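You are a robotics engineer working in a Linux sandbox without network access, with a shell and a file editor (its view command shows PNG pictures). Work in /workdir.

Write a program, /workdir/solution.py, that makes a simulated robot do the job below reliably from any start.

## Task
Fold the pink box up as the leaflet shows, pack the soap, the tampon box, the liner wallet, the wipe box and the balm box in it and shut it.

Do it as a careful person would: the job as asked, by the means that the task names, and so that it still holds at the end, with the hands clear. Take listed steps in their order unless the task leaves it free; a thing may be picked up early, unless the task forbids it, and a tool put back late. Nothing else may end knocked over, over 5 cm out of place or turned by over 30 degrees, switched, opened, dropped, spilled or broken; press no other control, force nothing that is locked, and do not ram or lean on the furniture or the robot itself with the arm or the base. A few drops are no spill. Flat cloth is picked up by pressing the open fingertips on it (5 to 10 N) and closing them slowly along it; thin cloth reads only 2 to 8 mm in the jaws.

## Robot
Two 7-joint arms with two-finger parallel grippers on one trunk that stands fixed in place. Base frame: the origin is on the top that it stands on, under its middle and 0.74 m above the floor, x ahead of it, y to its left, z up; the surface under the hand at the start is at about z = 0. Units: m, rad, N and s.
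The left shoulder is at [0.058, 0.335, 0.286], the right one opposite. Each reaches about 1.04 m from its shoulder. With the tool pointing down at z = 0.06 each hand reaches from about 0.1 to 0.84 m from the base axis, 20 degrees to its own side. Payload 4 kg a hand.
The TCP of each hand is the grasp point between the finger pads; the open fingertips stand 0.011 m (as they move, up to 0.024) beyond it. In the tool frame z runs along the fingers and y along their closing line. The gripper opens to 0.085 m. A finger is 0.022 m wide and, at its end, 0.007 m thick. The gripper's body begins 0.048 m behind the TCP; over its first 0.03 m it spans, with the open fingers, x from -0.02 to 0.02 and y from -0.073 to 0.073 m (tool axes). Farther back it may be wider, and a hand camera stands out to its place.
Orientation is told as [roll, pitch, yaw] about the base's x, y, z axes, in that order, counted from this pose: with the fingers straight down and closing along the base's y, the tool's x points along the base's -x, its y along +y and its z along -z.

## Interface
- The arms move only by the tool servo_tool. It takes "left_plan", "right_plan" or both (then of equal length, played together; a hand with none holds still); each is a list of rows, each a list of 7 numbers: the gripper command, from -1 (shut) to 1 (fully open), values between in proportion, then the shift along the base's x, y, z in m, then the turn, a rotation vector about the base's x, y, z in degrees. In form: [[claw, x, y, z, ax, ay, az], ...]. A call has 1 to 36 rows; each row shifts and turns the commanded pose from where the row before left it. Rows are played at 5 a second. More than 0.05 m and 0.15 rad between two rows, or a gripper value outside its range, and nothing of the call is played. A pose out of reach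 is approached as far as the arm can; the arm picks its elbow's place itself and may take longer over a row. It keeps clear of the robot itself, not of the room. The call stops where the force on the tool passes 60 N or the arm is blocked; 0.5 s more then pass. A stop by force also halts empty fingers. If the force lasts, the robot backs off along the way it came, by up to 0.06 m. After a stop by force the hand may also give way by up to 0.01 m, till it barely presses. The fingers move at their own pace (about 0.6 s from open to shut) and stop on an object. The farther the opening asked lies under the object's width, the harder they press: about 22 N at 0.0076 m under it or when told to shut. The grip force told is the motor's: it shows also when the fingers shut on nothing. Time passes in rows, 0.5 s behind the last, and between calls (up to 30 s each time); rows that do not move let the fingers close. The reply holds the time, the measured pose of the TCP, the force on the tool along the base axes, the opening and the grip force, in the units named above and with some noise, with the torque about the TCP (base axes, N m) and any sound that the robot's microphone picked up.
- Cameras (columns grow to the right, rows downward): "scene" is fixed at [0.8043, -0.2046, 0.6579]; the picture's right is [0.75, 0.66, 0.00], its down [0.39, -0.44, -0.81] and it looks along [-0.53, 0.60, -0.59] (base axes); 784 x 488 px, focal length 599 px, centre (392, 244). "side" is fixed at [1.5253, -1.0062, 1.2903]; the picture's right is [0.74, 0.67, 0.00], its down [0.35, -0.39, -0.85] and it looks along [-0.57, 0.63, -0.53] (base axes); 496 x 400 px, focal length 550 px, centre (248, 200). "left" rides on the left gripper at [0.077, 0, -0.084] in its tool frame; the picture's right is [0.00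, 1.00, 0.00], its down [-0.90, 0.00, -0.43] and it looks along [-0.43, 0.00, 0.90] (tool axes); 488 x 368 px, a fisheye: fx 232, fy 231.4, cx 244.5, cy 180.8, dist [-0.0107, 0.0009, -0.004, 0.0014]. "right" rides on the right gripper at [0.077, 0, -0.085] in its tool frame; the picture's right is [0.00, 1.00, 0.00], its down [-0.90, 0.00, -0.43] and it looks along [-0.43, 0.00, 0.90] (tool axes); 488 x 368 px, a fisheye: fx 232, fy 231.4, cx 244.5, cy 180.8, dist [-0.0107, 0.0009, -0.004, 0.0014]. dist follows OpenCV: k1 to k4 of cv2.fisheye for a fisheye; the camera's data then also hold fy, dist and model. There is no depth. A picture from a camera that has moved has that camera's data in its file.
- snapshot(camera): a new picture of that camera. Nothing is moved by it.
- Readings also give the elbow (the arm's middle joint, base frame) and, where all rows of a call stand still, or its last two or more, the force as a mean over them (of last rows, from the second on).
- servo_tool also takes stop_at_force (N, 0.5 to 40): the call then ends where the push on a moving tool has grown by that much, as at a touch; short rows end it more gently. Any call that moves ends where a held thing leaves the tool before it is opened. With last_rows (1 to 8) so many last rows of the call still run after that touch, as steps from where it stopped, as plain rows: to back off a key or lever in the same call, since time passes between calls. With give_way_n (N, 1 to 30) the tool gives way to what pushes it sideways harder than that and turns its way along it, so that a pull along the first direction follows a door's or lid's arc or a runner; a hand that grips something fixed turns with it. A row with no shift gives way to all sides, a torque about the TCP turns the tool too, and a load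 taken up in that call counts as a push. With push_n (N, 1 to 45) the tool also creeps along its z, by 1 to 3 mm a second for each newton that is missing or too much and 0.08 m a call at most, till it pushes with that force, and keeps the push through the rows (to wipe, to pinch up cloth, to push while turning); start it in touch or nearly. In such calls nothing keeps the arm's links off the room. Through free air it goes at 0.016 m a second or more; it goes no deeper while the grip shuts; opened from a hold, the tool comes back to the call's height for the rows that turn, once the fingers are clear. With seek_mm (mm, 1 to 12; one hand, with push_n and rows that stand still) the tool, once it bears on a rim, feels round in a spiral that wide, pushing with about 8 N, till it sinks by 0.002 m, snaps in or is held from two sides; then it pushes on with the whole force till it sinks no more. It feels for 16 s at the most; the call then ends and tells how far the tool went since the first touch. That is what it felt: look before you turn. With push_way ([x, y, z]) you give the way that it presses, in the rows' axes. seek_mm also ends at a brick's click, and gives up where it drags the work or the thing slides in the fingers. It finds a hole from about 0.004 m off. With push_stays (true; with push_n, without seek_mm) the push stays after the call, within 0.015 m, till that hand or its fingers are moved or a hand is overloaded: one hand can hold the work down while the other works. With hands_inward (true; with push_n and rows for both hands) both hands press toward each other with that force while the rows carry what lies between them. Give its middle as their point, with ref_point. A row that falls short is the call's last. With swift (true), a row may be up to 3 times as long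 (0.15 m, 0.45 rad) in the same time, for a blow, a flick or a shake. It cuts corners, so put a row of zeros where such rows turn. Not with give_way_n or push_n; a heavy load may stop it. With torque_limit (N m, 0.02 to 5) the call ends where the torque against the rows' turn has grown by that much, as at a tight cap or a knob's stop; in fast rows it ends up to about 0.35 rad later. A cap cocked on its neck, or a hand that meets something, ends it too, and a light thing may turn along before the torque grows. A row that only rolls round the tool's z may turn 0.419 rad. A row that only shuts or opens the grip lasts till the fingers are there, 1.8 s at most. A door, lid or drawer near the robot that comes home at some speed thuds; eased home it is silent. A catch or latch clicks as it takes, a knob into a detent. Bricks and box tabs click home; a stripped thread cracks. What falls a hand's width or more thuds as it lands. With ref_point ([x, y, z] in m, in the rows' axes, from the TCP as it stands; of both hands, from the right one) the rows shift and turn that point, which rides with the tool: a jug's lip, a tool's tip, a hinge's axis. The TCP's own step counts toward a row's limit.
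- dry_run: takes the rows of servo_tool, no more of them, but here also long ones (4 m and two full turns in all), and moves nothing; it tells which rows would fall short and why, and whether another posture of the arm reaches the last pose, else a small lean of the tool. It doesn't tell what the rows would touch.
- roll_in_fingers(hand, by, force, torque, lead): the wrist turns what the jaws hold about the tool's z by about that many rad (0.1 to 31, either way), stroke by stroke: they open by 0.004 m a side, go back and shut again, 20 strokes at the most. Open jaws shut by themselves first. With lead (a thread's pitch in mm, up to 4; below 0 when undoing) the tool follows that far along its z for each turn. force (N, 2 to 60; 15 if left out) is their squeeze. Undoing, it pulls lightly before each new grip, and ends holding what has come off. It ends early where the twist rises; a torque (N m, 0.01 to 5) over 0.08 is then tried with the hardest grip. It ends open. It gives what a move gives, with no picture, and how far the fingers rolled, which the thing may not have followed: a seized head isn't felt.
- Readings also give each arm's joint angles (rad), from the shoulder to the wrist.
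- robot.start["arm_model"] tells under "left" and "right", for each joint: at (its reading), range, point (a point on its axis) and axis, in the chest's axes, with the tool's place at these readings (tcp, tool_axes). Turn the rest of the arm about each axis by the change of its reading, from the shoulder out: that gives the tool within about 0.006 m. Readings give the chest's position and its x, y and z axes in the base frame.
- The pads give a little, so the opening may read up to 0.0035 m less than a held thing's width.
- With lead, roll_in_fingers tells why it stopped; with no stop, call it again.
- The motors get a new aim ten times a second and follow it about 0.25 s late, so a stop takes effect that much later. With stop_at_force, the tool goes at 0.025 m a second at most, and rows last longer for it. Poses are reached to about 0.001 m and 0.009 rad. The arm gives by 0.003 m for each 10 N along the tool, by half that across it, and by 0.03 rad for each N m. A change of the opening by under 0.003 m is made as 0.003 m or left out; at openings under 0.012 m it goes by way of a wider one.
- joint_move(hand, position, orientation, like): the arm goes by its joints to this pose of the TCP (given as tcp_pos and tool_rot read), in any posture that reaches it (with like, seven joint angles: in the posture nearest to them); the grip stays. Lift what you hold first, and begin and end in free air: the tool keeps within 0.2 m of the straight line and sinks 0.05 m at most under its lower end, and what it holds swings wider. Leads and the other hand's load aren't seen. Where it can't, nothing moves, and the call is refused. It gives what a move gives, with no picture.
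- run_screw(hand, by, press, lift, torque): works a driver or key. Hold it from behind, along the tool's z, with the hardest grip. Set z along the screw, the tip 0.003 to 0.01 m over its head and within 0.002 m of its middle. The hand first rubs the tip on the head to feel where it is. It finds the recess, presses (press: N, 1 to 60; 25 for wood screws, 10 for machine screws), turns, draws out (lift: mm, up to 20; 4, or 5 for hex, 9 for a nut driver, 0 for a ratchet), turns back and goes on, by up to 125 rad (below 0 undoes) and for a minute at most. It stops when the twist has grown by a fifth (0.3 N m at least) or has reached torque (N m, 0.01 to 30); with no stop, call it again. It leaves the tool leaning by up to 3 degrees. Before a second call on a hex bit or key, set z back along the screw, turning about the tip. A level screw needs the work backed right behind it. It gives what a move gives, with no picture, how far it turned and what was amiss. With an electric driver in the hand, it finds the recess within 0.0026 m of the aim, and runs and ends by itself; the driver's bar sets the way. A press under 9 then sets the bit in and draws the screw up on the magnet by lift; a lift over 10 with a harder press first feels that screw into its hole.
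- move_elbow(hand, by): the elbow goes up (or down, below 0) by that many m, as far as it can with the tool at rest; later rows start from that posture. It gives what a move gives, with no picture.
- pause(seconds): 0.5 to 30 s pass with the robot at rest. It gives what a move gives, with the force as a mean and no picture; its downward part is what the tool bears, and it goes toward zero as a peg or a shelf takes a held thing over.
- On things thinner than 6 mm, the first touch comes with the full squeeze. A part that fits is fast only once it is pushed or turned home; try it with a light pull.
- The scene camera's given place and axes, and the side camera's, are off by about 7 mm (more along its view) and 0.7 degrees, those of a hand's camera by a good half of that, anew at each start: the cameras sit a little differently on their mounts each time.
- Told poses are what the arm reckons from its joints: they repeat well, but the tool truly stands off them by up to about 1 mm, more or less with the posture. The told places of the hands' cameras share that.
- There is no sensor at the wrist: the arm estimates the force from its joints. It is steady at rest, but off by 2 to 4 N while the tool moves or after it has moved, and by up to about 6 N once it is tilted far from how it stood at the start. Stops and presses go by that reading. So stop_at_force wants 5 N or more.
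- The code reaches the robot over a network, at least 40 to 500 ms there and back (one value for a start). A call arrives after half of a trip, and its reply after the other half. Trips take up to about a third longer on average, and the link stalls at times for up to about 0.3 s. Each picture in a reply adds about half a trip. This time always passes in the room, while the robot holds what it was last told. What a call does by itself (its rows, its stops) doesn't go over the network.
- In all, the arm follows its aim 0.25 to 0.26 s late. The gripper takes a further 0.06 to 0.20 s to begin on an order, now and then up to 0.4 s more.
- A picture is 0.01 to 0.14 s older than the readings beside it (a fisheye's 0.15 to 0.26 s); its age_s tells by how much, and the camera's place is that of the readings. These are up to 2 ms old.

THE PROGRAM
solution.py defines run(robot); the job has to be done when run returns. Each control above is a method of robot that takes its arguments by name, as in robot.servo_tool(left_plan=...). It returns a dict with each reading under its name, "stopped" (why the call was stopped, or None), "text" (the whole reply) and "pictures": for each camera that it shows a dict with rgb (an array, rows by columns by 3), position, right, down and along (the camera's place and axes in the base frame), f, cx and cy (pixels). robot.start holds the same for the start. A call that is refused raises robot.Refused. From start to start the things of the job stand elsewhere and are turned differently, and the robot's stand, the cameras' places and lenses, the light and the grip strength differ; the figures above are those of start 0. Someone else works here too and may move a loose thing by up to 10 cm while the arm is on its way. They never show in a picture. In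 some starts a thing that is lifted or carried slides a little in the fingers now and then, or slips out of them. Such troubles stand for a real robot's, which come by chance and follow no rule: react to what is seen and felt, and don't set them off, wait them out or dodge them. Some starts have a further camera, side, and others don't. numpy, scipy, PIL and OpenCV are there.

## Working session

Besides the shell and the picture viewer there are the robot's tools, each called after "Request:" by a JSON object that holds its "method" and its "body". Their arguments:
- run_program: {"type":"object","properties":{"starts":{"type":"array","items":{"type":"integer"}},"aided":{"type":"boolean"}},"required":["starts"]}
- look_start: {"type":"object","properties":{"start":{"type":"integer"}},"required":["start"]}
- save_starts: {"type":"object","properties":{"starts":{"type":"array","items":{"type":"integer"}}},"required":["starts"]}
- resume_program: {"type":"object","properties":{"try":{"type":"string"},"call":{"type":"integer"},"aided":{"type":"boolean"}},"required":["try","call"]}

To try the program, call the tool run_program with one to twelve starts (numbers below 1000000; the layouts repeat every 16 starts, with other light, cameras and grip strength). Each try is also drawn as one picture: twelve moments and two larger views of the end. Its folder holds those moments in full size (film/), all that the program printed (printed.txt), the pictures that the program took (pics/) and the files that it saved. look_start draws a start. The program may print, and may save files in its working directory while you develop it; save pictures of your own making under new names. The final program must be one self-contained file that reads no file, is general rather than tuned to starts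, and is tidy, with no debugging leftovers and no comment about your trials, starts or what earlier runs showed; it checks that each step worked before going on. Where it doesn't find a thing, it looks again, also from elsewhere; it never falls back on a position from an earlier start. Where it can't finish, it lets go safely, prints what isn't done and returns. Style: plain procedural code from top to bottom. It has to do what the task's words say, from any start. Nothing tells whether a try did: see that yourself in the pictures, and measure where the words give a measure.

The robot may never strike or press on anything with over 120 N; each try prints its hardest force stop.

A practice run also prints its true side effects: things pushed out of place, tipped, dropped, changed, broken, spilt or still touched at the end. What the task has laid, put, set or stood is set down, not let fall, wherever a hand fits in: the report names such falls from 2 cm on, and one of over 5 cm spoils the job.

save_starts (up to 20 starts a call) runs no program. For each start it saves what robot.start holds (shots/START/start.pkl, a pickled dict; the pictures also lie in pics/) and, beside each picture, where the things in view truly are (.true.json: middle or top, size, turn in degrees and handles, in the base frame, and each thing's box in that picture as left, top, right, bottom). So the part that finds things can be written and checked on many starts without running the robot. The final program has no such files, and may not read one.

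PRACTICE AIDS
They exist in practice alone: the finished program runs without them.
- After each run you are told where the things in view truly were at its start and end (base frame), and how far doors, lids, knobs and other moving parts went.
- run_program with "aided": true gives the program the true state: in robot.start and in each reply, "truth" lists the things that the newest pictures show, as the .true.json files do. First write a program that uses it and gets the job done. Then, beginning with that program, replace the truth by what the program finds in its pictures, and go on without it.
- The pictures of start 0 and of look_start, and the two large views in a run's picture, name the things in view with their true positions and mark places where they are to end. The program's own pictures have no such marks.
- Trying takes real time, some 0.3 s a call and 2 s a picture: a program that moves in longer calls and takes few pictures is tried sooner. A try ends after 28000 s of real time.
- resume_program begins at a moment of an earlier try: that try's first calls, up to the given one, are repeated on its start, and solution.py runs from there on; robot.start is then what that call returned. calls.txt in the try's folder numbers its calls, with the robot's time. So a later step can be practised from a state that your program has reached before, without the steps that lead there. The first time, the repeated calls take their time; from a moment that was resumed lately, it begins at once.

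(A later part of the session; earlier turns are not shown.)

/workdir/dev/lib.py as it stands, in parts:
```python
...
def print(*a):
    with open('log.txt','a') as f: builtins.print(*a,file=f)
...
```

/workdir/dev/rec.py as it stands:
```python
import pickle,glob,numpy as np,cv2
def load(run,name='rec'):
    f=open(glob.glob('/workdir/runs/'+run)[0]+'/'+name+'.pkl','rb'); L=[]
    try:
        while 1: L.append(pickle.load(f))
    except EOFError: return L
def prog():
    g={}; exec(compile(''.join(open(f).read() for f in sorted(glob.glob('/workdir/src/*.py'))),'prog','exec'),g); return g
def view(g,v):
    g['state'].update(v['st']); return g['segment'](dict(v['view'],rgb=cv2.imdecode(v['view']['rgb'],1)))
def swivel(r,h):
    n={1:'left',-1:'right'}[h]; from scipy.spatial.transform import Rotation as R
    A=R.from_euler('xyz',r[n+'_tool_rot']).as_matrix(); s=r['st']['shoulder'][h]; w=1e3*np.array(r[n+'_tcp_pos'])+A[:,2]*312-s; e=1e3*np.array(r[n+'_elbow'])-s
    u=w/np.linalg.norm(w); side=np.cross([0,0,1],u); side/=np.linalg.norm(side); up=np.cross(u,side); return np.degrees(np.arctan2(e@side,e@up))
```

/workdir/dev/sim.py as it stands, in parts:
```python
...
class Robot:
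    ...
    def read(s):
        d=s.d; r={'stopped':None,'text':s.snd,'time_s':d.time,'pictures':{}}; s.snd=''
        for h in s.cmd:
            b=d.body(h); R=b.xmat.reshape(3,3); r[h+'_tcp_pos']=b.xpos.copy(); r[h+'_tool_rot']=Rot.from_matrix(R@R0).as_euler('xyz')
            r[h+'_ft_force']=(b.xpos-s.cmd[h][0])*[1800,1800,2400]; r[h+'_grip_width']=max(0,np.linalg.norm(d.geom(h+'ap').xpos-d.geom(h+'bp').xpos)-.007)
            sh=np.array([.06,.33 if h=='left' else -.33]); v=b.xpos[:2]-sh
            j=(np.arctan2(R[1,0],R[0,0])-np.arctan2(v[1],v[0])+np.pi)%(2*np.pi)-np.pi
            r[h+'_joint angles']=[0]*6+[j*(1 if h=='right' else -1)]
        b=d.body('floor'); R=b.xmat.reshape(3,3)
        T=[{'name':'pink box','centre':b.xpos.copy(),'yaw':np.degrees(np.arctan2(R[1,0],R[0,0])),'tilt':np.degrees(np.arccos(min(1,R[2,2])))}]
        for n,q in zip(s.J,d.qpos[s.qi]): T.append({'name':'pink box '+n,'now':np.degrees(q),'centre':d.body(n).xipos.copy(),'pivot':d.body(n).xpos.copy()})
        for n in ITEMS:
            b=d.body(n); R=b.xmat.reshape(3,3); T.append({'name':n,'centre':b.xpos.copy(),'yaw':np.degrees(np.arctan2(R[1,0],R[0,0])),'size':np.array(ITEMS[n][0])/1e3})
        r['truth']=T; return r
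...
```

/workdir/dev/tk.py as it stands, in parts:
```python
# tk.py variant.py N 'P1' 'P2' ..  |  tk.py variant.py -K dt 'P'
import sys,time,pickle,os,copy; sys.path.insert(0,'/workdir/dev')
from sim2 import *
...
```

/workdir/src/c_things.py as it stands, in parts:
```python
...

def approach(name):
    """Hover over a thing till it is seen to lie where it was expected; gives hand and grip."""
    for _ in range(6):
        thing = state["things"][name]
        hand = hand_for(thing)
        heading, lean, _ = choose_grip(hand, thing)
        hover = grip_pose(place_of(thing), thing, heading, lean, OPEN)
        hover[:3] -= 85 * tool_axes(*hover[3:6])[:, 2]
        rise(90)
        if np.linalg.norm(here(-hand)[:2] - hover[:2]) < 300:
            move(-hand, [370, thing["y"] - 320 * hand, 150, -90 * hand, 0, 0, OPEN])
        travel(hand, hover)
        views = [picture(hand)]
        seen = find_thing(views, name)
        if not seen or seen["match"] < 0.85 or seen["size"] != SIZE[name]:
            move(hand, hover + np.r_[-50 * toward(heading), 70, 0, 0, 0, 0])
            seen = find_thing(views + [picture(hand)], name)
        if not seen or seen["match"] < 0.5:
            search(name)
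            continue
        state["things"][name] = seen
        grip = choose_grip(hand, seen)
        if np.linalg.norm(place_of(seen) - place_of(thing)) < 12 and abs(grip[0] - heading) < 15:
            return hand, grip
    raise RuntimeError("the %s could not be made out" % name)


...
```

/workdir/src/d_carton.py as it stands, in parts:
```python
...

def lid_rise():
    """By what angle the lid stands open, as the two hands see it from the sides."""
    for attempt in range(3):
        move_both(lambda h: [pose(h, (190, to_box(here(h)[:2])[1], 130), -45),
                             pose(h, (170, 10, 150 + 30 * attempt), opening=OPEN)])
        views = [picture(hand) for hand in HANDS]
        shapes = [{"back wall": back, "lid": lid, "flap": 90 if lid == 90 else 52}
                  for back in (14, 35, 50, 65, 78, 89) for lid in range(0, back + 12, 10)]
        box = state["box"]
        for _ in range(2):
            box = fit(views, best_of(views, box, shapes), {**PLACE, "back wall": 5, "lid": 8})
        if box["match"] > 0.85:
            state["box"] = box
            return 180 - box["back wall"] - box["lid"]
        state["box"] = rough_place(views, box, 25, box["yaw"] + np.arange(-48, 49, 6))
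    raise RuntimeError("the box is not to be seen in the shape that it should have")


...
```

View /tmp/a.png

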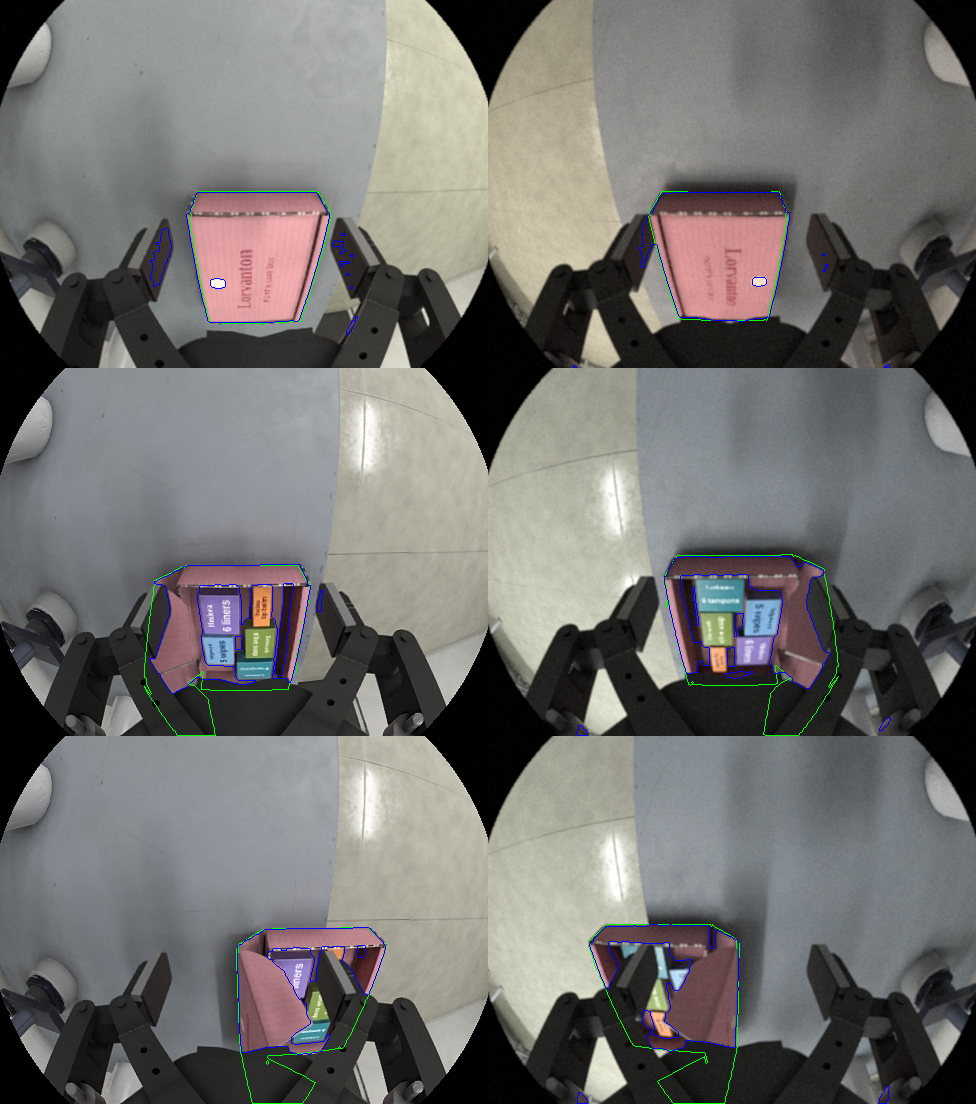

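```bash
cd /workdir && wc -l src/*.py | tail -1 && cat > /tmp/ae.py <<'E'
import sys; sys.path.insert(0,'/workdir/dev')
from rec import *
from scipy.spatial.transform import Rotation as R
for run in sys.argv[1:]:
    L=load(run); print(run)
    for h,n in((1,'left'),(-1,'right')):
        s=''; k=0
        for r in L:
            if r['who'] in('look','lid_rise','approach') and r['st']['aim'] and np.linalg.norm(r[n+'_ft_force'])<6:
                k+=1
                if k%7: continue
                p,A=r['st']['aim'][h]; e=1e3*np.array(r[n+'_tcp_pos'])-p; M=R.from_euler('xyz',r[n+'_tool_rot']).as_matrix()@np.diag([-1,1,-1.]); a=np.degrees(R.from_matrix(M@A.T).magnitude())
                s+=' %d(%.0f %.0f %.0f a%.1f s%.0f)'%(r['n'],*e,a,swivel(r,h))
        print(' ',n,s.replace('-0 ','0 '))
E
python3 /tmp/ae.py 033_start3 033_start6 033_start10 033_start13
```

```text
 1449 total
033_start3Traceback (most recent call last):
  File "/tmp/ae.py", line 9, in <module>
    if r['who'] in('look','lid_rise','approach') and r['st']['aim'] and np.linalg.norm(r[n+'_ft_force'])<6:
                                                                                       ~^^^^^^^^^^^^^^^
KeyError: 'left_ft_force'
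```

```bash
cd /workdir && tail -n 32 runs/033_start10/log.txt | cut -c1-150; echo; tail -n 22 runs/033_start8/log.txt | cut -c1-150; echo; grep -A14 '== 4' runs/032_start3/log.txt | cut -c1-170; grep -B14 '== 4' runs/032_start3/log.txt | cut -c1-170
```

```text
  STOP stopped in row 8 (right hand): the held thing left the tool; the commanded pose is now the measured one
[163|330] pack L(334 33 150|1 0 -1|w85) R(-9 -24 66|2 1 0|w32) box(137 -22 y13.9)
[164|331] recover box(137 -22 y14.0)
  recover soap: (421 -10 93) h22 m0.90 err(2 7 -8) z31
[166|335] approach box(137 -22 y13.9)
  approach soap: (401 -13 137) h22 m0.75 err(-18 4 36) z31
[168|338] approach box(137 -22 y13.8)
  approach soap: (412 -16 112) h22 m0.82 err(-7 1 11) z31
[170|341] approach box(137 -22 y13.9)
  approach soap: (420 -4 97) h22 m0.81 err(1 13 -4) z31
[172|343] approach box(137 -22 y13.9)
  approach soap: (421 -13 96) h22 m0.86 err(2 4 -5) z31
[174|347] approach box(137 -22 y13.9)
  approach soap: (401 -14 136) h22 m0.76 err(-18 3 35) z31
[176|349] approach box(137 -22 y13.8)
  approach soap: (412 -16 111) h22 m0.82 err(-7 1 10) z31
[178|353] approach box(137 -22 y13.9)
  approach soap: (419 -2 96) h22 m0.81 err(0 15 -5) z31
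[180|355] approach box(137 -22 y13.9)
  approach soap: (420 -13 95) h22 m0.85 err(1 4 -6) z31
[182|359] approach box(137 -22 y13.9)
  approach soap: (401 -14 136) h22 m0.76 err(-18 3 35) z31
[184|361] approach box(137 -22 y13.8)
  approach soap: (412 -17 113) h22 m0.82 err(-7 0 12) z31
[186|364] approach box(137 -22 y13.9)
  approach soap: (419 -3 97) h22 m0.80 err(0 14 -4) z31
[188|366] approach box(137 -22 y13.9)
  approach soap: (420 -13 96) h22 m0.86 err(1 4 -5) z31
FAIL RuntimeError('the soap could not be made out')
[190|369] let_go box(137 -22 y13.9)
  REACH left hand out of rea row 1
  REACH right hand out of re  row 1

[202|384] pick_up R(-251 -11 27|0 1 2|w38)
[203|386] pick_up R(-250 -11 27|-1 2 2|w22)
[204|387] pick_up R(-251 -11 61|-1 1 0|w22)
[205|388] set_aside R(-251 -14 60|1 0 0|w22)
[206|389] put_down R(-251 -14 28|-2 2 0|w22)
  approach soap: (407 -250 90) h42 m0.96 err(-2 2 0) z21
  approach soap: (407 -250 90) h42 m0.95 err(-2 2 -0) z21
[211|396] pick_up R(-251 -11 27|-1 1 1|w38)
[212|398] pick_up R(-251 -11 28|-1 1 1|w22)
[213|399] pick_up R(-251 -11 60|0 4 1|w22)
[214|400] set_aside R(-251 -14 60|-1 1 1|w22)
[215|401] put_down R(-252 -13 28|0 -1 1|w22)
  approach soap: (407 -250 90) h42 m0.95 err(-2 2 -0) z21
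  approach soap: (407 -250 89) h42 m0.95 err(-2 2 -1) z21
[220|408] pick_up R(-252 -11 26|0 0 1|w38)
[221|410] pick_up R(-252 -11 28|-1 1 1|w22)
[222|411] pick_up R(-251 -11 61|0 1 -1|w22)
[223|412] set_aside R(-251 -13 60|0 2 1|w22)
[224|413] put_down R(-252 -14 27|0 1 1|w22)
FAIL RuntimeError('the soap could not be put in its place')
  REACH left hand out of rea row 1
  REACH right hand out of re  row 1

== 4 fold_front call 58 t 166 cpu 11
[59|174] roll_front L(66 34 5|4 7 35|w0) R(-52 -51 65|-1 -3 4|w0) LFE=109 RFE=137 FW=94 WT=49 IW=13
  STOP stopped in row 13 (right hand): the force on the tool passed its limit at 69 N (the readings are from after th
[60|177] roll_front L(66 34 6|1 0 4|w0) R(-51 -47 39|0 -1 1|w0) LS=89 RS=88 LFE=91 RFE=90 FW=84 WT=78 IW=40
[61|182] look box(0 3 y-0.6) LS=84 RS=86 LFE=89 RBE=77 FW=50 WT=43 IW=24
  see True m0.97 (381 -6 84.8) FW~53 box(1 2 y-0.1)
FAIL RuntimeError('the front wall did not lock')
[45|109] look box(2 3 y0.6)
  see True m0.99 (388 -6 89.9) RS~68 box(2 2 y0.5)
[47|113] fold_sides L(100 -3 22|7 1 14|w0) R(-99 1 22|-6 2 8|w0) LS=138 RS=139 LFE=-3 RFE=-3 LBE=-3 RBE=-3
[49|137] look LS=84 RS=86 LFE=0 LBE=-0
  see True m0.99 (388 -9 89.6) RS~84 LS~83 box(3 2 y0.6)
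== 3 fold_ears call 50 t 137 cpu 10
[51|145] sweep_ears L(82 -52 6|-3 -1 0|w0) R(-55 -2 5|-10 3 26|w0) box(-8 -2 y1.2) RS=83 RFE=157 RBE=87
[52|149] sweep_ears box(-5 -1 y1.5) RFE=88
[53|152] look box(-5 -1 y1.5)
  see True m0.99 (392 -18 90.7) RS~84 RFE~91 RBE~90 box(4 3 y0.4)
[55|160] sweep_ears L(52 -2 5|4 5 28|w0) R(-92 -38 8|5 -3 1|w0) box(13 9 y-4.7) LS=56 LFE=172 LBE=88
[56|163] sweep_ears box(13 9 y-4.7) LS=76 LFE=90
[57|166] look box(13 9 y-4.7)
  see True m0.99 (382 -6 85.4) LS~75 LFE~86 LBE~90 box(1 -1 y0.7)
== 4 fold_front call 58 t 166 cpu 11
```

```bash
cd /workdir && sed -i "s/if r\['who'\] in/if n+'_ft_force' in r and r['who'] in/" /tmp/ae.py && sed -i 's/k%7/k%4/' /tmp/ae.py && python3 /tmp/ae.py 033_start3 033_start6 033_start13; cat > /tmp/sl.py <<'E'
import sys; sys.path.insert(0,'/workdir/dev')
from rec import *
for run,a,b in(('033_start10',158,165),('033_start5',154,158)):
  for r in load(run):
    if a<=r['n']<=b and 'right_tcp_pos' in r:
        t=[t for t in r['truth'] if t['name']=='soap']
        print(r['n'],r['who'],np.round(1e3*np.array(r['right_tcp_pos'])),round(r['right_grip_width']*1e3),r['right_grip_force'],t and {k:t[0][k] for k in t[0] if k in('centre','tilt','yaw')})
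E
python3 /tmp/sl.py; ls runs/033_start10; cat runs/033_start10/*.txt | grep -v '^\[\|^ \|^[0-9]' | tail -12 | cut -c1-400
```

```text
033_start3
  left  33(-1 1 -1 a0.1 s-4) 49(0 0 -1 a0.3 s2) 154(1 1 -1 a0.2 s-5) 183(1 1 0 a0.3 s2) 245(2 2 -1 a0.2 s-7) 290(0 1 -1 a0.4 s-6) 367(-2 0 -1 a0.2 s-5)
  right  33(-1 -1 0 a0.5 s58) 49(-1 -1 0 a0.5 s24) 154(-1 0 0 a0.3 s17) 183(-2 0 -2 a0.3 s16) 245(-3 0 -1 a0.3 s10) 290(1 -2 -3 a0.4 s3) 367(0 0 -3 a0.7 s0)
033_start6
  left  42(1 -10 1 a8.3 s-6) 57(-1 0 -1 a0.4 s-5) 142(-2 0 1 a0.5 s-1)
  right  42(1 -26 3 a1.2 s43) 57(0 0 0 a0.3 s62) 142(0 1 0 a0.4 s55)
033_start13
  left  33(0 0 0 a0.2 s-7) 49(0 0 -1 a0.2 s-7) 150(0 1 0 a0.3 s-3) 179(0 0 -1 a0.3 s0) 241(1 2 -1 a0.3 s-12) 286(1 0 -1 a0.3 s-13)
  right  33(1 1 0 a0.3 s49) 49(1 -1 0 a0.3 s15) 150(2 -1 -1 a0.4 s10) 179(2 0 0 a0.3 s12) 241(2 0 0 a0.3 s8) 286(-1 2 -1 a0.5 s29)
158 approach [ 314. -254.  104.] 85 0.1 {'centre': [0.314, -0.251, 0.011], 'yaw': -90.0, 'tilt': 0}
160 pick_up [ 314. -251.   26.] 58 0.2 {'centre': [0.314, -0.251, 0.011], 'yaw': -90.0, 'tilt': 0}
161 pick_up [ 315. -252.   30.] 42 28.8 {'centre': [0.315, -0.25, 0.013], 'yaw': -90.0, 'tilt': 0}
162 pick_up [ 315. -252.   64.] 42 28.8 {'centre': [0.314, -0.251, 0.046], 'yaw': -90.0, 'tilt': 0}
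163 pack [423. -13.  90.] 32 0.1 {'centre': [0.419, -0.017, 0.031], 'yaw': -79.0, 'tilt': 46}
164 recover [423. -14. 182.] 85 0.1 {'centre': [0.419, -0.017, 0.031], 'yaw': -79.0, 'tilt': 46}
154 pick_up [ 364. -327.   26.] 58 0.0 {'centre': [0.364, -0.327, 0.011], 'yaw': 90.0, 'tilt': 0}
155 pick_up [ 363. -327.   31.] 42 21.5 {'centre': [0.364, -0.327, 0.011], 'yaw': 89.0, 'tilt': 0}
156 pick_up [ 362. -327.   63.] 42 0.1 {'centre': [0.363, -0.328, 0.039], 'yaw': 89.0, 'tilt': 1}
157 pack [ 363. -327.   63.] 32 0.1 {'centre': [0.364, -0.329, 0.011], 'yaw': 91.0, 'tilt': 0}
158 recover [ 363. -328.  181.] 85 0.0 {'centre': [0.364, -0.329, 0.011], 'yaw': 91.0, 'tilt': 0}
calls.txt
film
film.png
log.txt
pics
printed.txt
rec.pkl
solution.py
stage0.pkl
stage1.pkl
stage2.pkl
stage3.pkl
stage4.pkl
stage5.pkl
stage6.pkl
stage7.pkl
views.pkl
== 0 find_everything call 0 t 0 cpu 0
== 1 clear_work_area call 9 t 11 cpu 5
== 2 fold_sides call 38 t 64 cpu 6
== 3 fold_ears call 56 t 141 cpu 8
== 4 fold_front call 108 t 209 cpu 8
== 5 fold_back call 138 t 256 cpu 9
== 6 fold_wings call 142 t 280 cpu 9
== 7 pack_things call 155 t 316 cpu 10
FAIL RuntimeError('the soap could not be made out')
Stopped: the soap could not be made out.
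Not done: packing the things, shutting the lid.
```

```bash
cd /workdir && cat > /tmp/ae.py <<'E'
import sys; sys.path.insert(0,'/workdir/dev')
from rec import *
from scipy.spatial.transform import Rotation as R
for run in sys.argv[1:]:
    L=load(run); print(run)
    for h,n in((1,'left'),(-1,'right')):
        E=[]
        for r in L:
            if n+'_ft_force' in r and r['st']['aim'] and np.linalg.norm(r[n+'_ft_force'])<4 and not r['stopped']:
                p,A=r['st']['aim'][h]; e=1e3*np.array(r[n+'_tcp_pos'])-p; M=R.from_euler('xyz',r[n+'_tool_rot']).as_matrix()@np.diag([-1,1,-1.]); a=np.degrees(R.from_matrix(M@A.T).as_rotvec())
                E.append(np.r_[r['n'],e,a])
        E=np.array(E); print(' ',n,' '.join('%d:(%.1f %.1f %.1f|%.1f)sd%.1f'%(c[-1,0],*np.median(c[:,1:4],0),np.linalg.norm(np.median(c[:,4:],0)),c[:,1:4].std(0).mean()) for c in np.array_split(E,5)))
E
python3 /tmp/ae.py 033_start3 033_start5 033_start13; sed -n '30,31p' runs/033_start5/calls.txt | cut -c1-300; grep -n 'soap\|==' runs/033_start8/log.txt | head -16 | cut -c1-120; grep -n -B3 -A3 'STOP\|REACH' runs/033_start6/log.txt | cut -c1-220 | head -30
```

```text
033_start3
  left 57:(0.4 0.9 -0.9|0.3)sd0.4 158:(0.4 0.8 -0.5|0.2)sd0.4 206:(0.7 0.9 -0.4|0.2)sd0.4 294:(0.6 1.2 -0.9|0.1)sd0.9 376:(-0.1 0.6 -1.1|0.2)sd0.7
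  right 92:(-0.8 -0.2 -0.4|0.1)sd0.6 183:(-1.2 -0.2 -0.6|0.2)sd0.7 248:(-1.6 -0.2 -1.2|0.3)sd0.3 312:(0.8 -0.9 -3.1|0.4)sd0.9 376:(0.5 -1.5 -3.2|0.5)sd0.8
033_start5
  left 69:(0.4 0.7 -0.4|0.1)sd0.5 189:(0.3 0.4 0.0|0.0)sd0.5 283:(0.2 0.6 -0.1|0.1)sd0.6 379:(0.6 3.1 -0.7|0.2)sd0.5 459:(0.2 5.1 -1.2|0.0)sd0.4
  right 126:(-0.5 -0.7 -0.3|0.2)sd0.5 222:(-0.6 -0.1 0.2|0.1)sd0.5 304:(-1.4 -1.0 -1.0|0.2)sd0.6 381:(-2.5 -2.1 -1.2|0.1)sd0.4 459:(-4.3 -2.7 -2.2|0.1)sd0.5
033_start13
  left 49:(-0.8 0.0 -0.6|0.3)sd0.4 131:(0.5 0.1 -0.1|0.1)sd0.4 177:(-0.1 -0.5 -0.2|0.3)sd0.3 236:(0.6 0.8 -0.7|0.1)sd0.5 289:(0.6 0.4 -0.7|0.2)sd0.6
  right 74:(0.1 -0.7 -0.0|0.1)sd0.5 134:(0.9 -0.4 -0.1|0.1)sd0.6 186:(1.6 -0.2 -0.5|0.2)sd0.5 244:(1.8 0.3 -0.4|0.1)sd0.3 289:(0.2 0.3 -1.3|0.2)sd0.8
30 58.4 s servo_tool
31 61.4 s servo_tool
1:== 0 find_everything call 0 t 0 cpu 0
2:  find_everything soap: (211 -55 77) h22 m0.95 err(-1 1 1) z11
8:== 1 clear_work_area call 9 t 10 cpu 4
16:  approach soap: (211 -57 76) h22 m0.97 err(-1 -1 0) z11
19:  recover soap: (284 -118 86) h42 m0.94 err(0 1 1) z21
20:  approach soap: (284 -119 85) h42 m0.95 err(0 0 0) z21
21:  approach soap: (284 -119 85) h42 m0.95 err(0 0 -0) z21
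33:  clear_work_area soap: (408 -249 91) h42 m0.94 err(-1 2 0) z21
35:== 2 fold_sides call 42 t 78 cpu 7
51:== 3 fold_ears call 60 t 155 cpu 8
103:== 4 fold_front call 112 t 218 cpu 9
135:== 5 fold_back call 142 t 264 cpu 9
140:== 6 fold_wings call 146 t 288 cpu 9
153:== 7 pack_things call 159 t 324 cpu 11
155:  approach soap: (408 -249 90) h42 m0.97 err(-1 2 -1) z21
156:  approach soap: (408 -250 90) h42 m0.96 err(-1 1 -1) z21
32-  clear_work_area tamp: (411 -251 91) h26 m0.94 err(0 -2 1) z13
33-  clear_work_area line: (315 -251 91) h18 m0.95 err(-1 -2 1) z9
34-== 2 fold_sides call 41 t 92 cpu 9
35:  REACH right hand out of re  row 22 (row 22: joint 4 at its end (1 is at the shoulder); short by 0.005 m and 0.0 rad)
36-  see True m0.97 (311 348 112.6)  box(1 -1 y0.0)
37-[44|108] fold_side L(24 0 4|6 3 41|w0) R(-105 0 28|-4 1 2|w0) LS=125
38-[45|111] fold_side LS=66
39:  REACH right hand out of re  row 6 (row 6: joint 4 at its end (1 is at the shoulder); short by 0.024 m and 0.0 rad)
40-  see True m0.97 (311 348 112.5) LS~66 box(1 -1 y0.2)
41-[48|121] bring_box R(-117 20 15|1 0 -1|w3)
42-[49|126] bring_box R(-118 20 15|-1 0 0|w3)
43-  see True m0.99 (389 -1 89.9) LS~63 box(1 2 y0.2)
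44:  STOP stopped in row 14 (right hand): the force on the tool passed its limit at 60 N (the readings are from after th
45-[52|136] fold_side L(166 -1 0|-2 0 2|w0) R(-25 0 6|0 1 2|w0) box(-4 1 y0.7)
46-[53|139] look box(-4 1 y0.7)
47-  see True m0.99 (390 -6 90.3) RS~5 box(1 2 y0.3)
--
164-[170|418] look_at_wing L(52 205 3|15 -3 31|w0) box(1 2 y0.5 t16)
165-  see True m0.97 (397 -4 89.9) floor~16 FL~48 LW~70 box(2 2 y0.4 t16)
166-FAIL RuntimeError('a wing of the lid did not come up')
167:  REACH left hand out of rea row 1
168:  REACH right hand out of re  row 1
```

```bash
cd /workdir && for d in runs/032_* runs/029_*; do echo $d; sed -n '/== 3/,/== 5/p' $d/log.txt | grep -v 'look\|==' | sed 's/|w0//g; s/sweep_ears//' | cut -c1-150; done; for d in runs/033_*; do echo $d; sed -n '/== 3/,/== 4/p' $d/log.txt | grep -o '[LR]([-0-9 ]*|[-0-9 ]*' | awk -F'[(| ]' '{f=sqrt($5*$5+$6*$6); if(($2>60||$2<-60)&&f>5.5) printf "%s ",$0}'; echo; sed -n '/== 4/,/== 5/p' $d/log.txt | grep -o 'FW=9[0-9]\|FE=1[0-9][0-9]' | tr '\n' ' '; echo; done
```

```text
runs/032_start1
[57|173]  L(81 -49 7|-1 0 0) R(-50 -1 5|-6 4 26) box(-6 -3 y0.5) RS=84 RFE=155 RBE=87
[58|177]  box(-5 -3 y0.4) RS=86 RFE=88
  see True m0.99 (386 0 91.0) RS~85 RFE~88 RBE~88 box(-1 -1 y-0.3)
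[61|188]  L(52 -1 5|5 3 27) R(-94 -36 7|0 -1 0) box(0 -3 y-0.2) LS=83 LFE=171 LBE=85
[62|192]  LS=86 LFE=90
  see True m0.99 (389 0 91.0) LS~85 LFE~89 LBE~80 box(0 1 y-0.2)
[65|203] roll_front L(65 36 5|0 3 35) R(-49 -51 67|-1 -5 3) box(-1 3 y-0.9) LFE=96 RFE=96 FW=91 WT=52 IW=11
[66|208] roll_front L(65 35 5|0 3 35) R(-50 -33 3|-4 3 10) LS=90 RS=90 LFE=90 RFE=90 FW=88 WT=97 IW=58
[67|213] pinch_front L(60 -71 8|0 -1 4|w21) box(-1 -6 y-0.2) WT=85 IW=79
[68|218] pinch_front L(59 -71 7|0 -1 3|w9) R(-58 -71 7|0 1 1|w9) WT=71 IW=110
  heard click, click
[69|223] seat_tabs L(61 -75 49|1 1 18) R(-60 -75 49|-4 0 17) box(-2 -2 y0.1 t5) WT=88 IW=91
  see True m0.99 (374 -1 90.5) FW~88 box(-1 0 y-0.3)
runs/032_start10
[66|172]  L(80 -50 6|-1 0 -2) R(-52 -1 5|-5 2 26) RFE=146 RBE=87
[67|176]  RFE=86
  see True m0.99 (392 -7 89.2) RS~86 RFE~86 RBE~102 box(2 1 y0.2)
[70|187]  L(51 -3 5|4 5 26) R(-92 -34 7|8 0 -1) box(3 -1 y0.1) LS=75 LFE=172 LBE=87
[71|190]  box(4 -1 y0.1) LS=87 LFE=91
  see True m0.99 (393 -5 89.1) LS~87 LFE~86 LBE~77 box(2 0 y0.2)
[74|201] roll_front L(64 34 5|3 6 35) R(-50 -50 65|1 -4 4) LFE=100 RFE=99 FW=91 WT=56 IW=12
[75|205] roll_front L(64 34 5|2 6 34) R(-51 -33 3|0 3 13) LS=91 RS=91 LFE=92 RFE=92 WT=98 IW=54
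[76|210] pinch_front L(58 -73 7|0 0 2|w9) R(-61 -19 69|3 2 -2) LS=88 RS=88 LFE=90 WT=71 IW=109
  heard click, click
[77|216] seat_tabs L(59 -74 48|1 3 17) R(-60 -72 44|1 3 8) box(-2 -8 y0.7 t3) RFE=90 WT=89 IW=90
  see True m0.99 (381 -4 90.5) FW~87 box(2 1 y0.2)
runs/032_start13
[51|145]  L(81 -51 7|-1 1 1) R(-52 -2 5|-5 0 27) box(-5 -4 y-0.1) RFE=156 RBE=88
[52|148]  box(-5 -2 y0.2) RFE=88
  see True m0.99 (392 -4 90.1) RS~85 RFE~100 RBE~102 box(-1 1 y0.2)
[55|159]  L(52 -6 5|5 2 25) R(-91 -33 7|3 0 1) box(2 -3 y-0.1) LS=78 LFE=172 LBE=87
[56|163]  box(2 -3 y-0.2) LS=87 LFE=91
  see True m0.99 (393 -2 89.8) LS~86 LFE~78 LBE~99 box(0 -2 y0.1)
[59|175] roll_front L(63 34 5|2 8 34) R(-50 -48 66|1 -3 4) LFE=99 RFE=99 FW=91 WT=56 IW=12
[60|179] roll_front L(63 34 5|2 8 33) R(-51 -31 3|-1 3 11) LS=90 RS=90 LFE=90 RFE=90 FW=89 WT=97 IW=54
[61|183] pinch_front L(58 -73 7|-1 0 2|w23) R(-61 -17 70|0 0 0) box(-1 -7 y-0.7) WT=89 IW=72
[62|188] pinch_front L(57 -72 7|-1 4 4|w9) R(-60 -69 6|1 -3 -1|w10) LS=88 WT=71 IW=109
  heard click, click
[63|193] seat_tabs L(60 -76 50|2 0 19) R(-61 -69 44|-1 2 8) box(-4 -5 y0.7 t4) WT=86 IW=93
  see True m0.98 (379 -4 91.1) FW~86 box(-1 1 y0.1)
runs/032_start14
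[53|166]  L(83 -48 7|0 0 3) R(-55 -1 4|-7 1 28) box(-5 -2 y0.1) RS=82 RFE=157 RBE=87
[54|170]  box(-4 -1 y0.3) RS=84 RFE=88
  see True m0.99 (388 -8 90.1) RS~84 RFE~87 RBE~90 box(0 1 y-0.1)
[57|182]  L(54 -2 5|3 5 25) R(-94 -34 6|4 -1 1) LS=75 LFE=172 LBE=87
[58|185]  LS=86 LFE=91
  see True m0.99 (389 -7 89.9) LS~85 LFE~80 LBE~88 box(0 0 y0.1)
[61|197] roll_front L(66 35 5|5 5 37) R(-52 -50 64|0 -4 4) LFE=112 RFE=104 FW=92 WT=54 IW=13
[62|200] roll_front L(66 35 5|4 5 36) R(-52 -33 2|-2 2 12) LS=90 RS=90 LFE=90 RFE=90 FW=89 WT=97 IW=58
[63|206] pinch_front L(61 -71 8|1 2 4|w20) R(-62 -19 69|0 -1 0) box(0 -5 y-0.7) WT=81 IW=85
[64|211] pinch_front L(61 -71 7|0 4 3|w9) R(-60 -70 6|0 0 -1|w9) WT=72 IW=108
  heard click, click
[65|216] seat_tabs L(62 -74 49|5 5 19) R(-62 -74 49|-3 1 18) box(-2 -3 y-0.0 t4) WT=90 IW=89
  see True m0.99 (376 -2 89.9) FW~87 box(0 1 y0.1)
runs/032_start3
[51|145]  L(82 -52 6|-3 -1 0) R(-55 -2 5|-10 3 26) box(-8 -2 y1.2) RS=83 RFE=157 RBE=87
[52|149]  box(-5 -1 y1.5) RFE=88
  see True m0.99 (392 -18 90.7) RS~84 RFE~91 RBE~90 box(4 3 y0.4)
[55|160]  L(52 -2 5|4 5 28) R(-92 -38 8|5 -3 1) box(13 9 y-4.7) LS=56 LFE=172 LBE=88
[56|163]  box(13 9 y-4.7) LS=76 LFE=90
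  see True m0.99 (382 -6 85.4) LS~75 LFE~86 LBE~90 box(1 -1 y0.7)
[59|174] roll_front L(66 34 5|4 7 35) R(-52 -51 65|-1 -3 4) LFE=109 RFE=137 FW=94 WT=49 IW=13
  STOP stopped in row 13 (right hand): the force on the tool passed its limit at 69 N (the readings are from after th
[60|177] roll_front L(66 34 6|1 0 4) R(-51 -47 39|0 -1 1) LS=89 RS=88 LFE=91 RFE=90 FW=84 WT=78 IW=40
  see True m0.97 (381 -6 84.8) FW~53 box(1 2 y-0.1)
FAIL RuntimeError('the front wall did not lock')
runs/032_start6
[60|194]  L(80 -49 8|-1 -2 0) R(-53 -5 6|-7 0 28) box(-4 -3 y0.2) RS=82 RFE=154 RBE=87
[61|198]  box(-4 -2 y0.2) RS=86 RFE=88
  see True m0.99 (395 -8 90.4) RS~85 RFE~89 RBE~92 box(1 3 y0.2)
[64|210]  L(50 0 5|5 6 26) R(-91 -37 8|5 -2 3) box(13 9 y-5.4) LS=63 LFE=172 LBE=88
[65|213]  box(13 9 y-5.5) LS=78 LFE=92
  see True m0.99 (385 5 84.6) LS~77 LFE~84 LBE~91 box(0 0 y0.3)
[68|226] roll_front L(63 36 5|1 8 33) R(-52 -50 65|0 -2 5) LS=80 LFE=104 RFE=122 FW=92 WT=53 IW=13
[69|230] roll_front L(63 35 5|1 7 33) R(-51 -34 3|0 5 15) LS=91 RS=90 LFE=92 RFE=91 WT=98 IW=57
[70|235] pinch_front L(58 -73 9|-1 -1 2|w13) R(-61 -21 70|-1 0 0) box(-2 -3 y-0.6) LS=88 RS=88 LFE=90 FW=89 WT=70 IW=104
[71|240] pinch_front L(58 -71 8|1 0 3|w9) R(-60 -72 7|-1 1 1|w9) IW=109
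  heard click, click
[72|245] seat_tabs L(60 -75 49|4 2 17) R(-62 -75 50|-2 2 20) box(-2 -3 y-0.1 t4) WT=90 IW=89
  see True m0.99 (376 -3 89.6) FW~87 box(1 1 y0.1)
runs/029_start4
[57|142]  L(80 -49 7|0 -3 0) R(-51 -4 5|-6 3 28) box(0 -3 y0.6) RFE=146 RBE=86
[58|146]  RFE=86
  see True m0.99 (391 -10 90.5) RS~86 RFE~85 RBE~102 box(3 1 y0.2)
[61|156]  L(51 -4 5|6 0 23) R(-91 -36 8|3 -2 2) box(5 -3 y0.1) LS=72 LFE=172 LBE=87
[62|160]  box(5 -2 y0.3) LS=87 LFE=90
  see True m0.99 (390 -4 90.7) LS~86 LFE~87 LBE~87 box(-1 -3 y0.1)
[65|169] roll_front L(63 36 5|2 6 34) R(-50 -50 65|-2 -4 3) LFE=101 RFE=99 FW=91 WT=56 IW=12
[66|173] roll_front L(63 36 5|2 6 34) R(-49 -35 3|0 1 12) LS=90 RS=90 LFE=91 RFE=90 WT=97 IW=57
[67|178] pinch_front L(58 -71 7|2 -1 1|w9) R(-60 -20 69|-2 0 1) LS=88 RS=88 WT=72 IW=108
  heard click, click
[68|183] seat_tabs L(58 -72 48|2 3 18) R(-60 -71 44|-2 1 9) box(-6 -8 y2.2 t2) WT=89 IW=90
  see True m0.99 (380 -8 91.7) FW~87 box(3 0 y0.2)
runs/033_start10
R(-93 36 8|5 4 0 R(-93 -37 7|6 1 1 
FW=91 FE=102 FE=102 FE=106 FE=105 
runs/033_start13
R(-90 100 6|-12 8 4 
FW=91 FE=102 FE=104 FE=104 FE=108 FE=100 
runs/033_start3
L(77 -84 7|1 -7 -2 R(-87 99 6|-8 5 -1 R(-91 37 8|6 3 0 R(-86 -97 7|-5 -4 -2 R(-91 -35 8|7 -1 2 
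FW=91 FE=104 FE=106 FE=106 FE=100 
runs/033_start5

FW=91 
runs/033_start6
R(-87 98 7|-11 7 3 R(-91 -36 7|6 1 2 
FW=91 FE=104 FE=104 
runs/033_start8

FW=91 
```

```bash
cd /workdir && cat dev/sim2.py && sed -n 1,200p dev/sim.py | cut -c1-260 | head -70
```

```text
# local model with the new API:  from sim2 import *; g,R=make(load='x', mufin=..)
import sys,glob,numpy as np,cv2,mujoco
sys.path.insert(0,'/workdir/dev'); import sim
from sim import Robot,PAR,ITEMS,Rot
DEF=dict(PAR)
AB={'left side':'LS','right side':'RS','left front ear':'LFE','right front ear':'RFE','left back ear':'LBE','right back ear':'RBE','front wall':'FW','wall top':'WT','inner wall':'IW','back wall':'BW','lid':'LID','left lid wing':'LW','right lid wing':'RW','lid flap':'FL'}
def setj(R,n,rest,q=None):
    i=R.J.index(n); R.d.qpos[R.qi[i]]=np.radians(rest if q is None else q); R.qmax[i]=np.radians(rest)/.57+.42 if rest>0 else 0
def make(stage='packed',x=377,err=(0,0,0),extra='',flap=52,wing=94,bw=14,lid=3,**par):
    PAR.update(DEF); PAR.update(rev=1); PAR.update(par)
    R=Robot((x/1e3,0,90))
    for n in R.J:
        if 'side' in n: setj(R,n,86,86 if stage=='ears' else 90)
        if 'ear' in n: setj(R,n,89)
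    if stage!='ears':
        for n in('front wall','wall top','inner wall'): setj(R,n,50,90)
        R.d.eq_active[-3:]=1
    if stage=='packed':
        setj(R,'back wall',bw); setj(R,'lid',lid); setj(R,'lid flap',flap); setj(R,'left lid wing',wing); setj(R,'right lid wing',wing)
        mujoco.mj_forward(R.m,R.d); b=R.d.body('floor')
        for n,p in zip(ITEMS,[(-8,-23),(-71,-16),(45,31),(-30,35),(63,-21)]):
            a=R.m.jnt_qposadr[R.m.body(n).jntadr[0]]; R.d.qpos[a:a+3]=b.xpos+b.xmat.reshape(3,3)@[p[0]/1e3,p[1]/1e3,.002+ITEMS[n][0][2]/2e3]; R.d.qpos[a+3:a+7]=b.xquat
    R.idle(.4); R.start=R.read()
    R.start['arm_model']={h:{'point':[0,[.058,y,0]]} for h,y in(('left',.335),('right',-.335))}; R.start['chest position']=[0,0,.286]
    g={}; exec(compile(''.join(open(f).read() for f in sorted(glob.glob('/workdir/src/*.py')))+'\n'+extra,'prog','exec'),g)
    g['wake_up'](R); S=g['state']
    def ang(n): return np.degrees(R.d.qpos[R.qi[R.J.index(n)]])
    def true():
        b=R.d.body('floor'); M=b.xmat.reshape(3,3); return b.xpos[0]*1e3,b.xpos[1]*1e3,np.degrees(np.arctan2(M[1,0],M[0,0])),np.degrees(np.arccos(min(1,M[2,2])))
    def nm(k): return {'flap':'lid flap'}.get(k,k) if isinstance(k,str) else ('right ' if k[1]>0 else 'left ')+k[0].replace('wing','lid wing')
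    def locate(view,folds):
        t=true(); S['box'].update(x=t[0]+err[0],y=t[1]+err[1],yaw=t[2]+err[2])
        for k in folds: S['box'][k]=t[3] if k=='floor' else ang(nm(k))
        return True
    S['box']={'name':'box'}; S['things']={}; locate(None,[k for k in g['PANELS'] if k!='floor']); g['locate']=locate; g['picture']=lambda h:g['play']()
    def rep(keys=('back wall','lid','lid flap')):
        t=true(); s='box(%.0f %.0f y%.0f t%.0f)'%(*g['to_box'](np.array(t[:2])),t[2]-S['box']['yaw'],t[3]); r=R.read()
        for h in('left','right'):
            f=r[h+'_ft_force']; s+=' %s(%.0f %.0f %.0f)'%(h[0],f[1],-f[0],f[2])
        return (s+' '+' '.join('%s=%.0f'%(AB[k],ang(k)) for k in keys)).replace('-0 ','0 ').replace('-0)','0)')
    g['rep']=rep; g['ang']=ang; R.peak=np.zeros(4); st=R.step
    def step(n):
        st(n); R.peak=np.maximum(R.peak,[*(np.linalg.norm((R.d.body(h).xpos-R.cmd[h][0])*[1800,1800,2400]+250*R.d.qvel[R.m.joint(h+'0').dofadr[0]:][:3]) for h in('left','right')),ang('lid flap'),true()[0]])
    R.step=step
    return g,R
def fine(g,R,names,shots=True,**kw):
    m=g['move']
    def move(*a,**k):
        m(*a,**k); f=sys._getframe(1)
        if f.f_code.co_name in names:
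            g['play'](); print(len(R.film),g['rep'](**kw),R.contacts() if shots else '')
            if shots: R.shot(str(len(R.film)),az=90,el=8,at=(.39,0,.08),span=.3,size=(320,260))
    g['move']=move
def film(R):
    F=R.film+[R.film[0]*0]*(-len(R.film)%4); cv2.imwrite('/tmp/film.png',np.vstack([np.hstack(F[i:i+4]) for i in range(0,len(F),4)]))
def trace(g,R,every=1.0,shots=True,az=90,el=8,at=(.39,0,.08),span=.3,**kw):
    st=R.step; T=[R.d.time]
    def step(n):
        st(n)
        if R.d.time>T[0]:
            T[0]+=every; print(len(R.film),g['rep'](**kw),R.contacts() if shots==2 else ''); R.shot(str(len(R.film)),az=az,el=el,at=at,span=span,size=(320,260)) if shots else R.film.append(0)
    R.step=step
import numpy as np, mujoco, cv2, sys, pickle, os, time
from scipy.spatial.transform import Rotation as Rot
from scipy.spatial import ConvexHull
R0=np.diag([-1.,1,-1])
PAR=dict(mucard=0.55,rev=0,mutab=0.65,mufin=0.75,My=1.4,edge=0.47,top=1.0)
def rectp(x0,x1,y0,y1): return [(x0,y0),(x1,y0),(x1,y1),(x0,y1)]
PAN={'floor':(None,None,None,rectp(-111.5,111.5,-74,74),0),
 'front wall':('floor',(0,-74),(-1,0),rectp(-113,113,-119,-74),226),
 'wall top':('front wall',(0,-119),(-1,0),rectp(-108.5,108.5,-126,-119),217),
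 'inner wall':('wall top',(0,-126),(-1,0),[(-108.5,-126),(108.5,-126),(106.5,-169),(-106.5,-169)],217),
 'back wall':('floor',(0,74),(1,0),rectp(-113,113,74,119),226),
 'lid':('back wall',(0,119),(1,0),rectp(-107.1,107.1,119,257),214),
 'lid flap':('lid',(0,257),(1,0),[(-104,257),(104,257),(98,294),(-98,294)],208)}
for n,m in (('left',-1),('right',1)):
    f=lambda L:[(m*x,y) for x,y in L]
    PAN[n+' side']=('floor',(m*111.5,0),(0,-m),f(rectp(111.5,156.8,-70.8,70.8)),141)
    PAN[n+' front ear']=(n+' side',(m*134.8,-70.8),(-1,0),f([(114.3,-70.8),(154.8,-70.8),(154.8,-108),(145,-129.5),(114.3,-129.5)]),41)
    PAN[n+' back ear']=(n+' side',(m*134.8,70.8),(1,0),f([(114.3,70.8),(154.8,70.8),(154.8,101),(145,122),(114.3,122)]),41)
    PAN[n+' lid wing']=('lid',(m*107.1,188.5),(0,-m),f([(107.1,124),(113,125),(119,127.5),(125,133),(131,140),(137,149),(143.5,163),(143.5,237),(107.1,252)]),128)
ITEMS={'soap':((66,42,22),(.4,.6,.1),.06),'tampon box':((50,56,26),(0,.5,.5),.03),'liner wallet':((70,50,18),(.5,.4,.8),.02),'wipe box':((66,44,20),(.4,.6,.9),.03),'balm box':((66,22,22),(1,.5,.1),.015)}
def build(pose):
    assets=[]
    def panel(n,org):
        par,piv,ax,poly,L=PAN[n]; piv=np.array(piv or (0,0),float)
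        v=[((x-piv[0])/1e3,(y-piv[1])/1e3,z) for x,y in poly for z in (-.0015,.0015)]
        if par: s=f'<body name="{n}" pos="{(piv[0]-org[0])/1e3} {(piv[1]-org[1])/1e3} 0"><joint name="{n}" axis="{ax[0]} {ax[1]} 0" range="-20 178" armature="{2e-5}" damping="{L*1.5e-5}" frictionloss="{L*1e-3*0.14}" solreffriction=".004 1" solimpfriction=".99 
        else: s=f'<body name="{n}" pos="{pose[0]} {pose[1]} .0015" euler="0 0 {pose[2]}"><freejoint/>'
        a=np.array(v)
        if len(poly)==4 and len(set(a[:,0]))==2:
            c=(a.max(0)+a.min(0))/2;h=(a.max(0)-a.min(0))/2
            s+=f'<geom class="card" type="box" pos="{c[0]} {c[1]} 0" size="{h[0]} {h[1]} {h[2]}"/>'
        else:
            assets.append(f'<mesh name="{n}" vertex="{" ".join(str(x) for p in v for x in p)}"/>'); s+=f'<geom class="card" type="mesh" mesh="{n}"/>'
        return s+''.join(panel(k,piv) for k in PAN if PAN[k][0]==n)+'</body>'
    def bar(a,b,wx,t):
        a=np.array(a);b=np.array(b);c=(a+b)/2;d=b-a
        return f'<geom class="g" type="box" pos="0 {c[0]} {c[1]}" euler="{np.degrees(np.arctan2(-d[0],d[1]))} 0 0" size="{wx} {t} {np.linalg.norm(d)/2+t*.7}" mass=".015"/>'
    eq='';act='';hands=''
    for h in ('left','right'):
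        s=f'<body name="{h}" gravcomp="1">'
        for i,k in enumerate((1800,1800,2400)): s+=f'<joint name="{h}{i}" type="slide" axis="{" ".join(str(int(j==i)) for j in range(3))}" stiffness="{k}" damping="250" armature="3" frictionloss="0.7"/>'
        s+=f'<joint name="{h}r" type="ball" stiffness="33" damping="3" armature=".03"/><body name="{h}b" pos="0 0 -.1386" gravcomp="1">'
        s+='<geom class="g" type="box" pos="0 0 -.03" size=".038 .038 .095" mass=".5"/><geom class="g" type="box" pos="0 0 .065" size=".02 .03 .01" mass=".01"/><geom class="g" type="box" pos="-.044 0 .0416" size=".011 .02 .023" mass=".01"/><geom class="g" type
        for f,e in (('a',0),('b',180)):
            n=h+f; sg=1 if e==0 else -1
            s+=f'<body gravcomp="1" pos="0 {sg*.0306} .0549" euler="0 0 {e}"><joint name="{n}d" axis="1 0 0" range="0 47" armature=".005" damping=".1"/>{bar((0,0),(.0315,-.0041),.006,.005)}<body gravcomp="1" name="{n}c" pos="0 .0315 -.0041"><joint axis="1 0 0"
            s+=f'<body gravcomp="1" pos="0 {sg*.0132} .0609" euler="0 0 {e}"><joint axis="1 0 0" range="-17 47" armature=".001" stiffness=".05" springref="150" damping=".00125"/>{bar((0,0),(.037,.044),.0175,.006)}<body gravcomp="1" name="{n}f" pos="0 .055 .037
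            eq+=f'<connect anchor="0 0 0" body1="{n}f" body2="{n}c" solimp=".95 .99 .001" solref=".005 1"/>'
            act+=f'<position name="{n}" joint="{n}d" kp="20" kv="1" forcerange="-1.4 1.4"/>'
        eq+=f'<joint joint1="{h}ad" joint2="{h}bd" solimp=".95 .99 .001" solref=".005 1"/>'
        hands+=(s+'</body></body>').replace('class="g"','class="g" contype="%d" conaffinity="%d"'%((2,5) if h=='left' else (4,3)))
    box=panel('floor',(0,0))
    it=''
    for (n,(sz,c,ms)),p in zip(ITEMS.items(),[(.41,-.3),(.25,-.3),(.33,-.3),(.405,.6),(.336,.46)]):
        it+=f'<body name="{n}" pos="{p[0]} {p[1]} {sz[2]/2e3}"><freejoint/><geom type="box" size="{sz[0]/2e3} {sz[1]/2e3} {sz[2]/2e3}" mass="{ms}" friction=".5" rgba="{c[0]} {c[1]} {c[2]} 1"/></body>'
    eq+='<joint name="lock0" joint1="front wall" polycoef="1.5708 0 0 0 0" active="false"/><joint name="lock1" joint1="wall top" polycoef="1.5708 0 0 0 0" active="false"/><joint name="lock2" joint1="inner wall" polycoef="1.5708 0 0 0 0" active="false"/>'
    return f'''<mujoco><option timestep=".001" cone="elliptic" impratio="10" integrator="implicitfast"/><default><geom solref=".004 1" solimp=".95 .99 .001"/>
<default class="card"><geom density="150" friction="{PAR['mucard']}" rgba=".95 .6 .65 1"/></default><default class="g"><geom priority="1" friction="{PAR['mufin']}" rgba=".25 .25 .28 1"/></default></default>
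<asset>{''.join(assets)}</asset><worldbody><geom type="box" pos="{PAR['edge']-.35} .25 -.02" size=".35 .68 .02" friction="{PAR['mutab']}" rgba=".55 .6 .62 1"/>{box}{hands}{it}</worldbody><equality>{eq}</equality><actuator>{act}</actuator></mujoco>'''
class Robot:
    class Refused(Exception): pass
    local=True; reach=[9,0]
    def __init__(s,pose=(0.385,0,90)):
        s.m=m=mujoco.MjModel.from_xml_string(build(pose)); s.d=d=mujoco.MjData(m)
        s.J=[n for n in PAN if PAN[n][0]]; s.ji=np.array([m.joint(n).id for n in s.J]); s.qi=m.jnt_qposadr[s.ji]
        s.My=np.array([PAN[n][4]*1e-3*PAR['My']*(PAR['top'] if n in('wall top','inner wall') else 1) for n in s.J]); s.qmax=np.zeros(len(s.J)); s.film=[]; s.cr=s.qmax*0
        s.cmd={'left':[np.array([.38,.25,.174]),Rot.from_euler('z',np.pi).as_matrix()@R0,1.],'right':[np.array([.38,-.25,.174]),Rot.from_euler('z',np.pi).as_matrix()@R0,1.]}
        for h in s.cmd:
            s.aim(h,*s.cmd[h]); a=m.joint(h+'0').qposadr[0]; d.qpos[a:a+7]=m.qpos_spring[a:a+7]
        s.snd=''; s.step(100); s.start=s.read()
```

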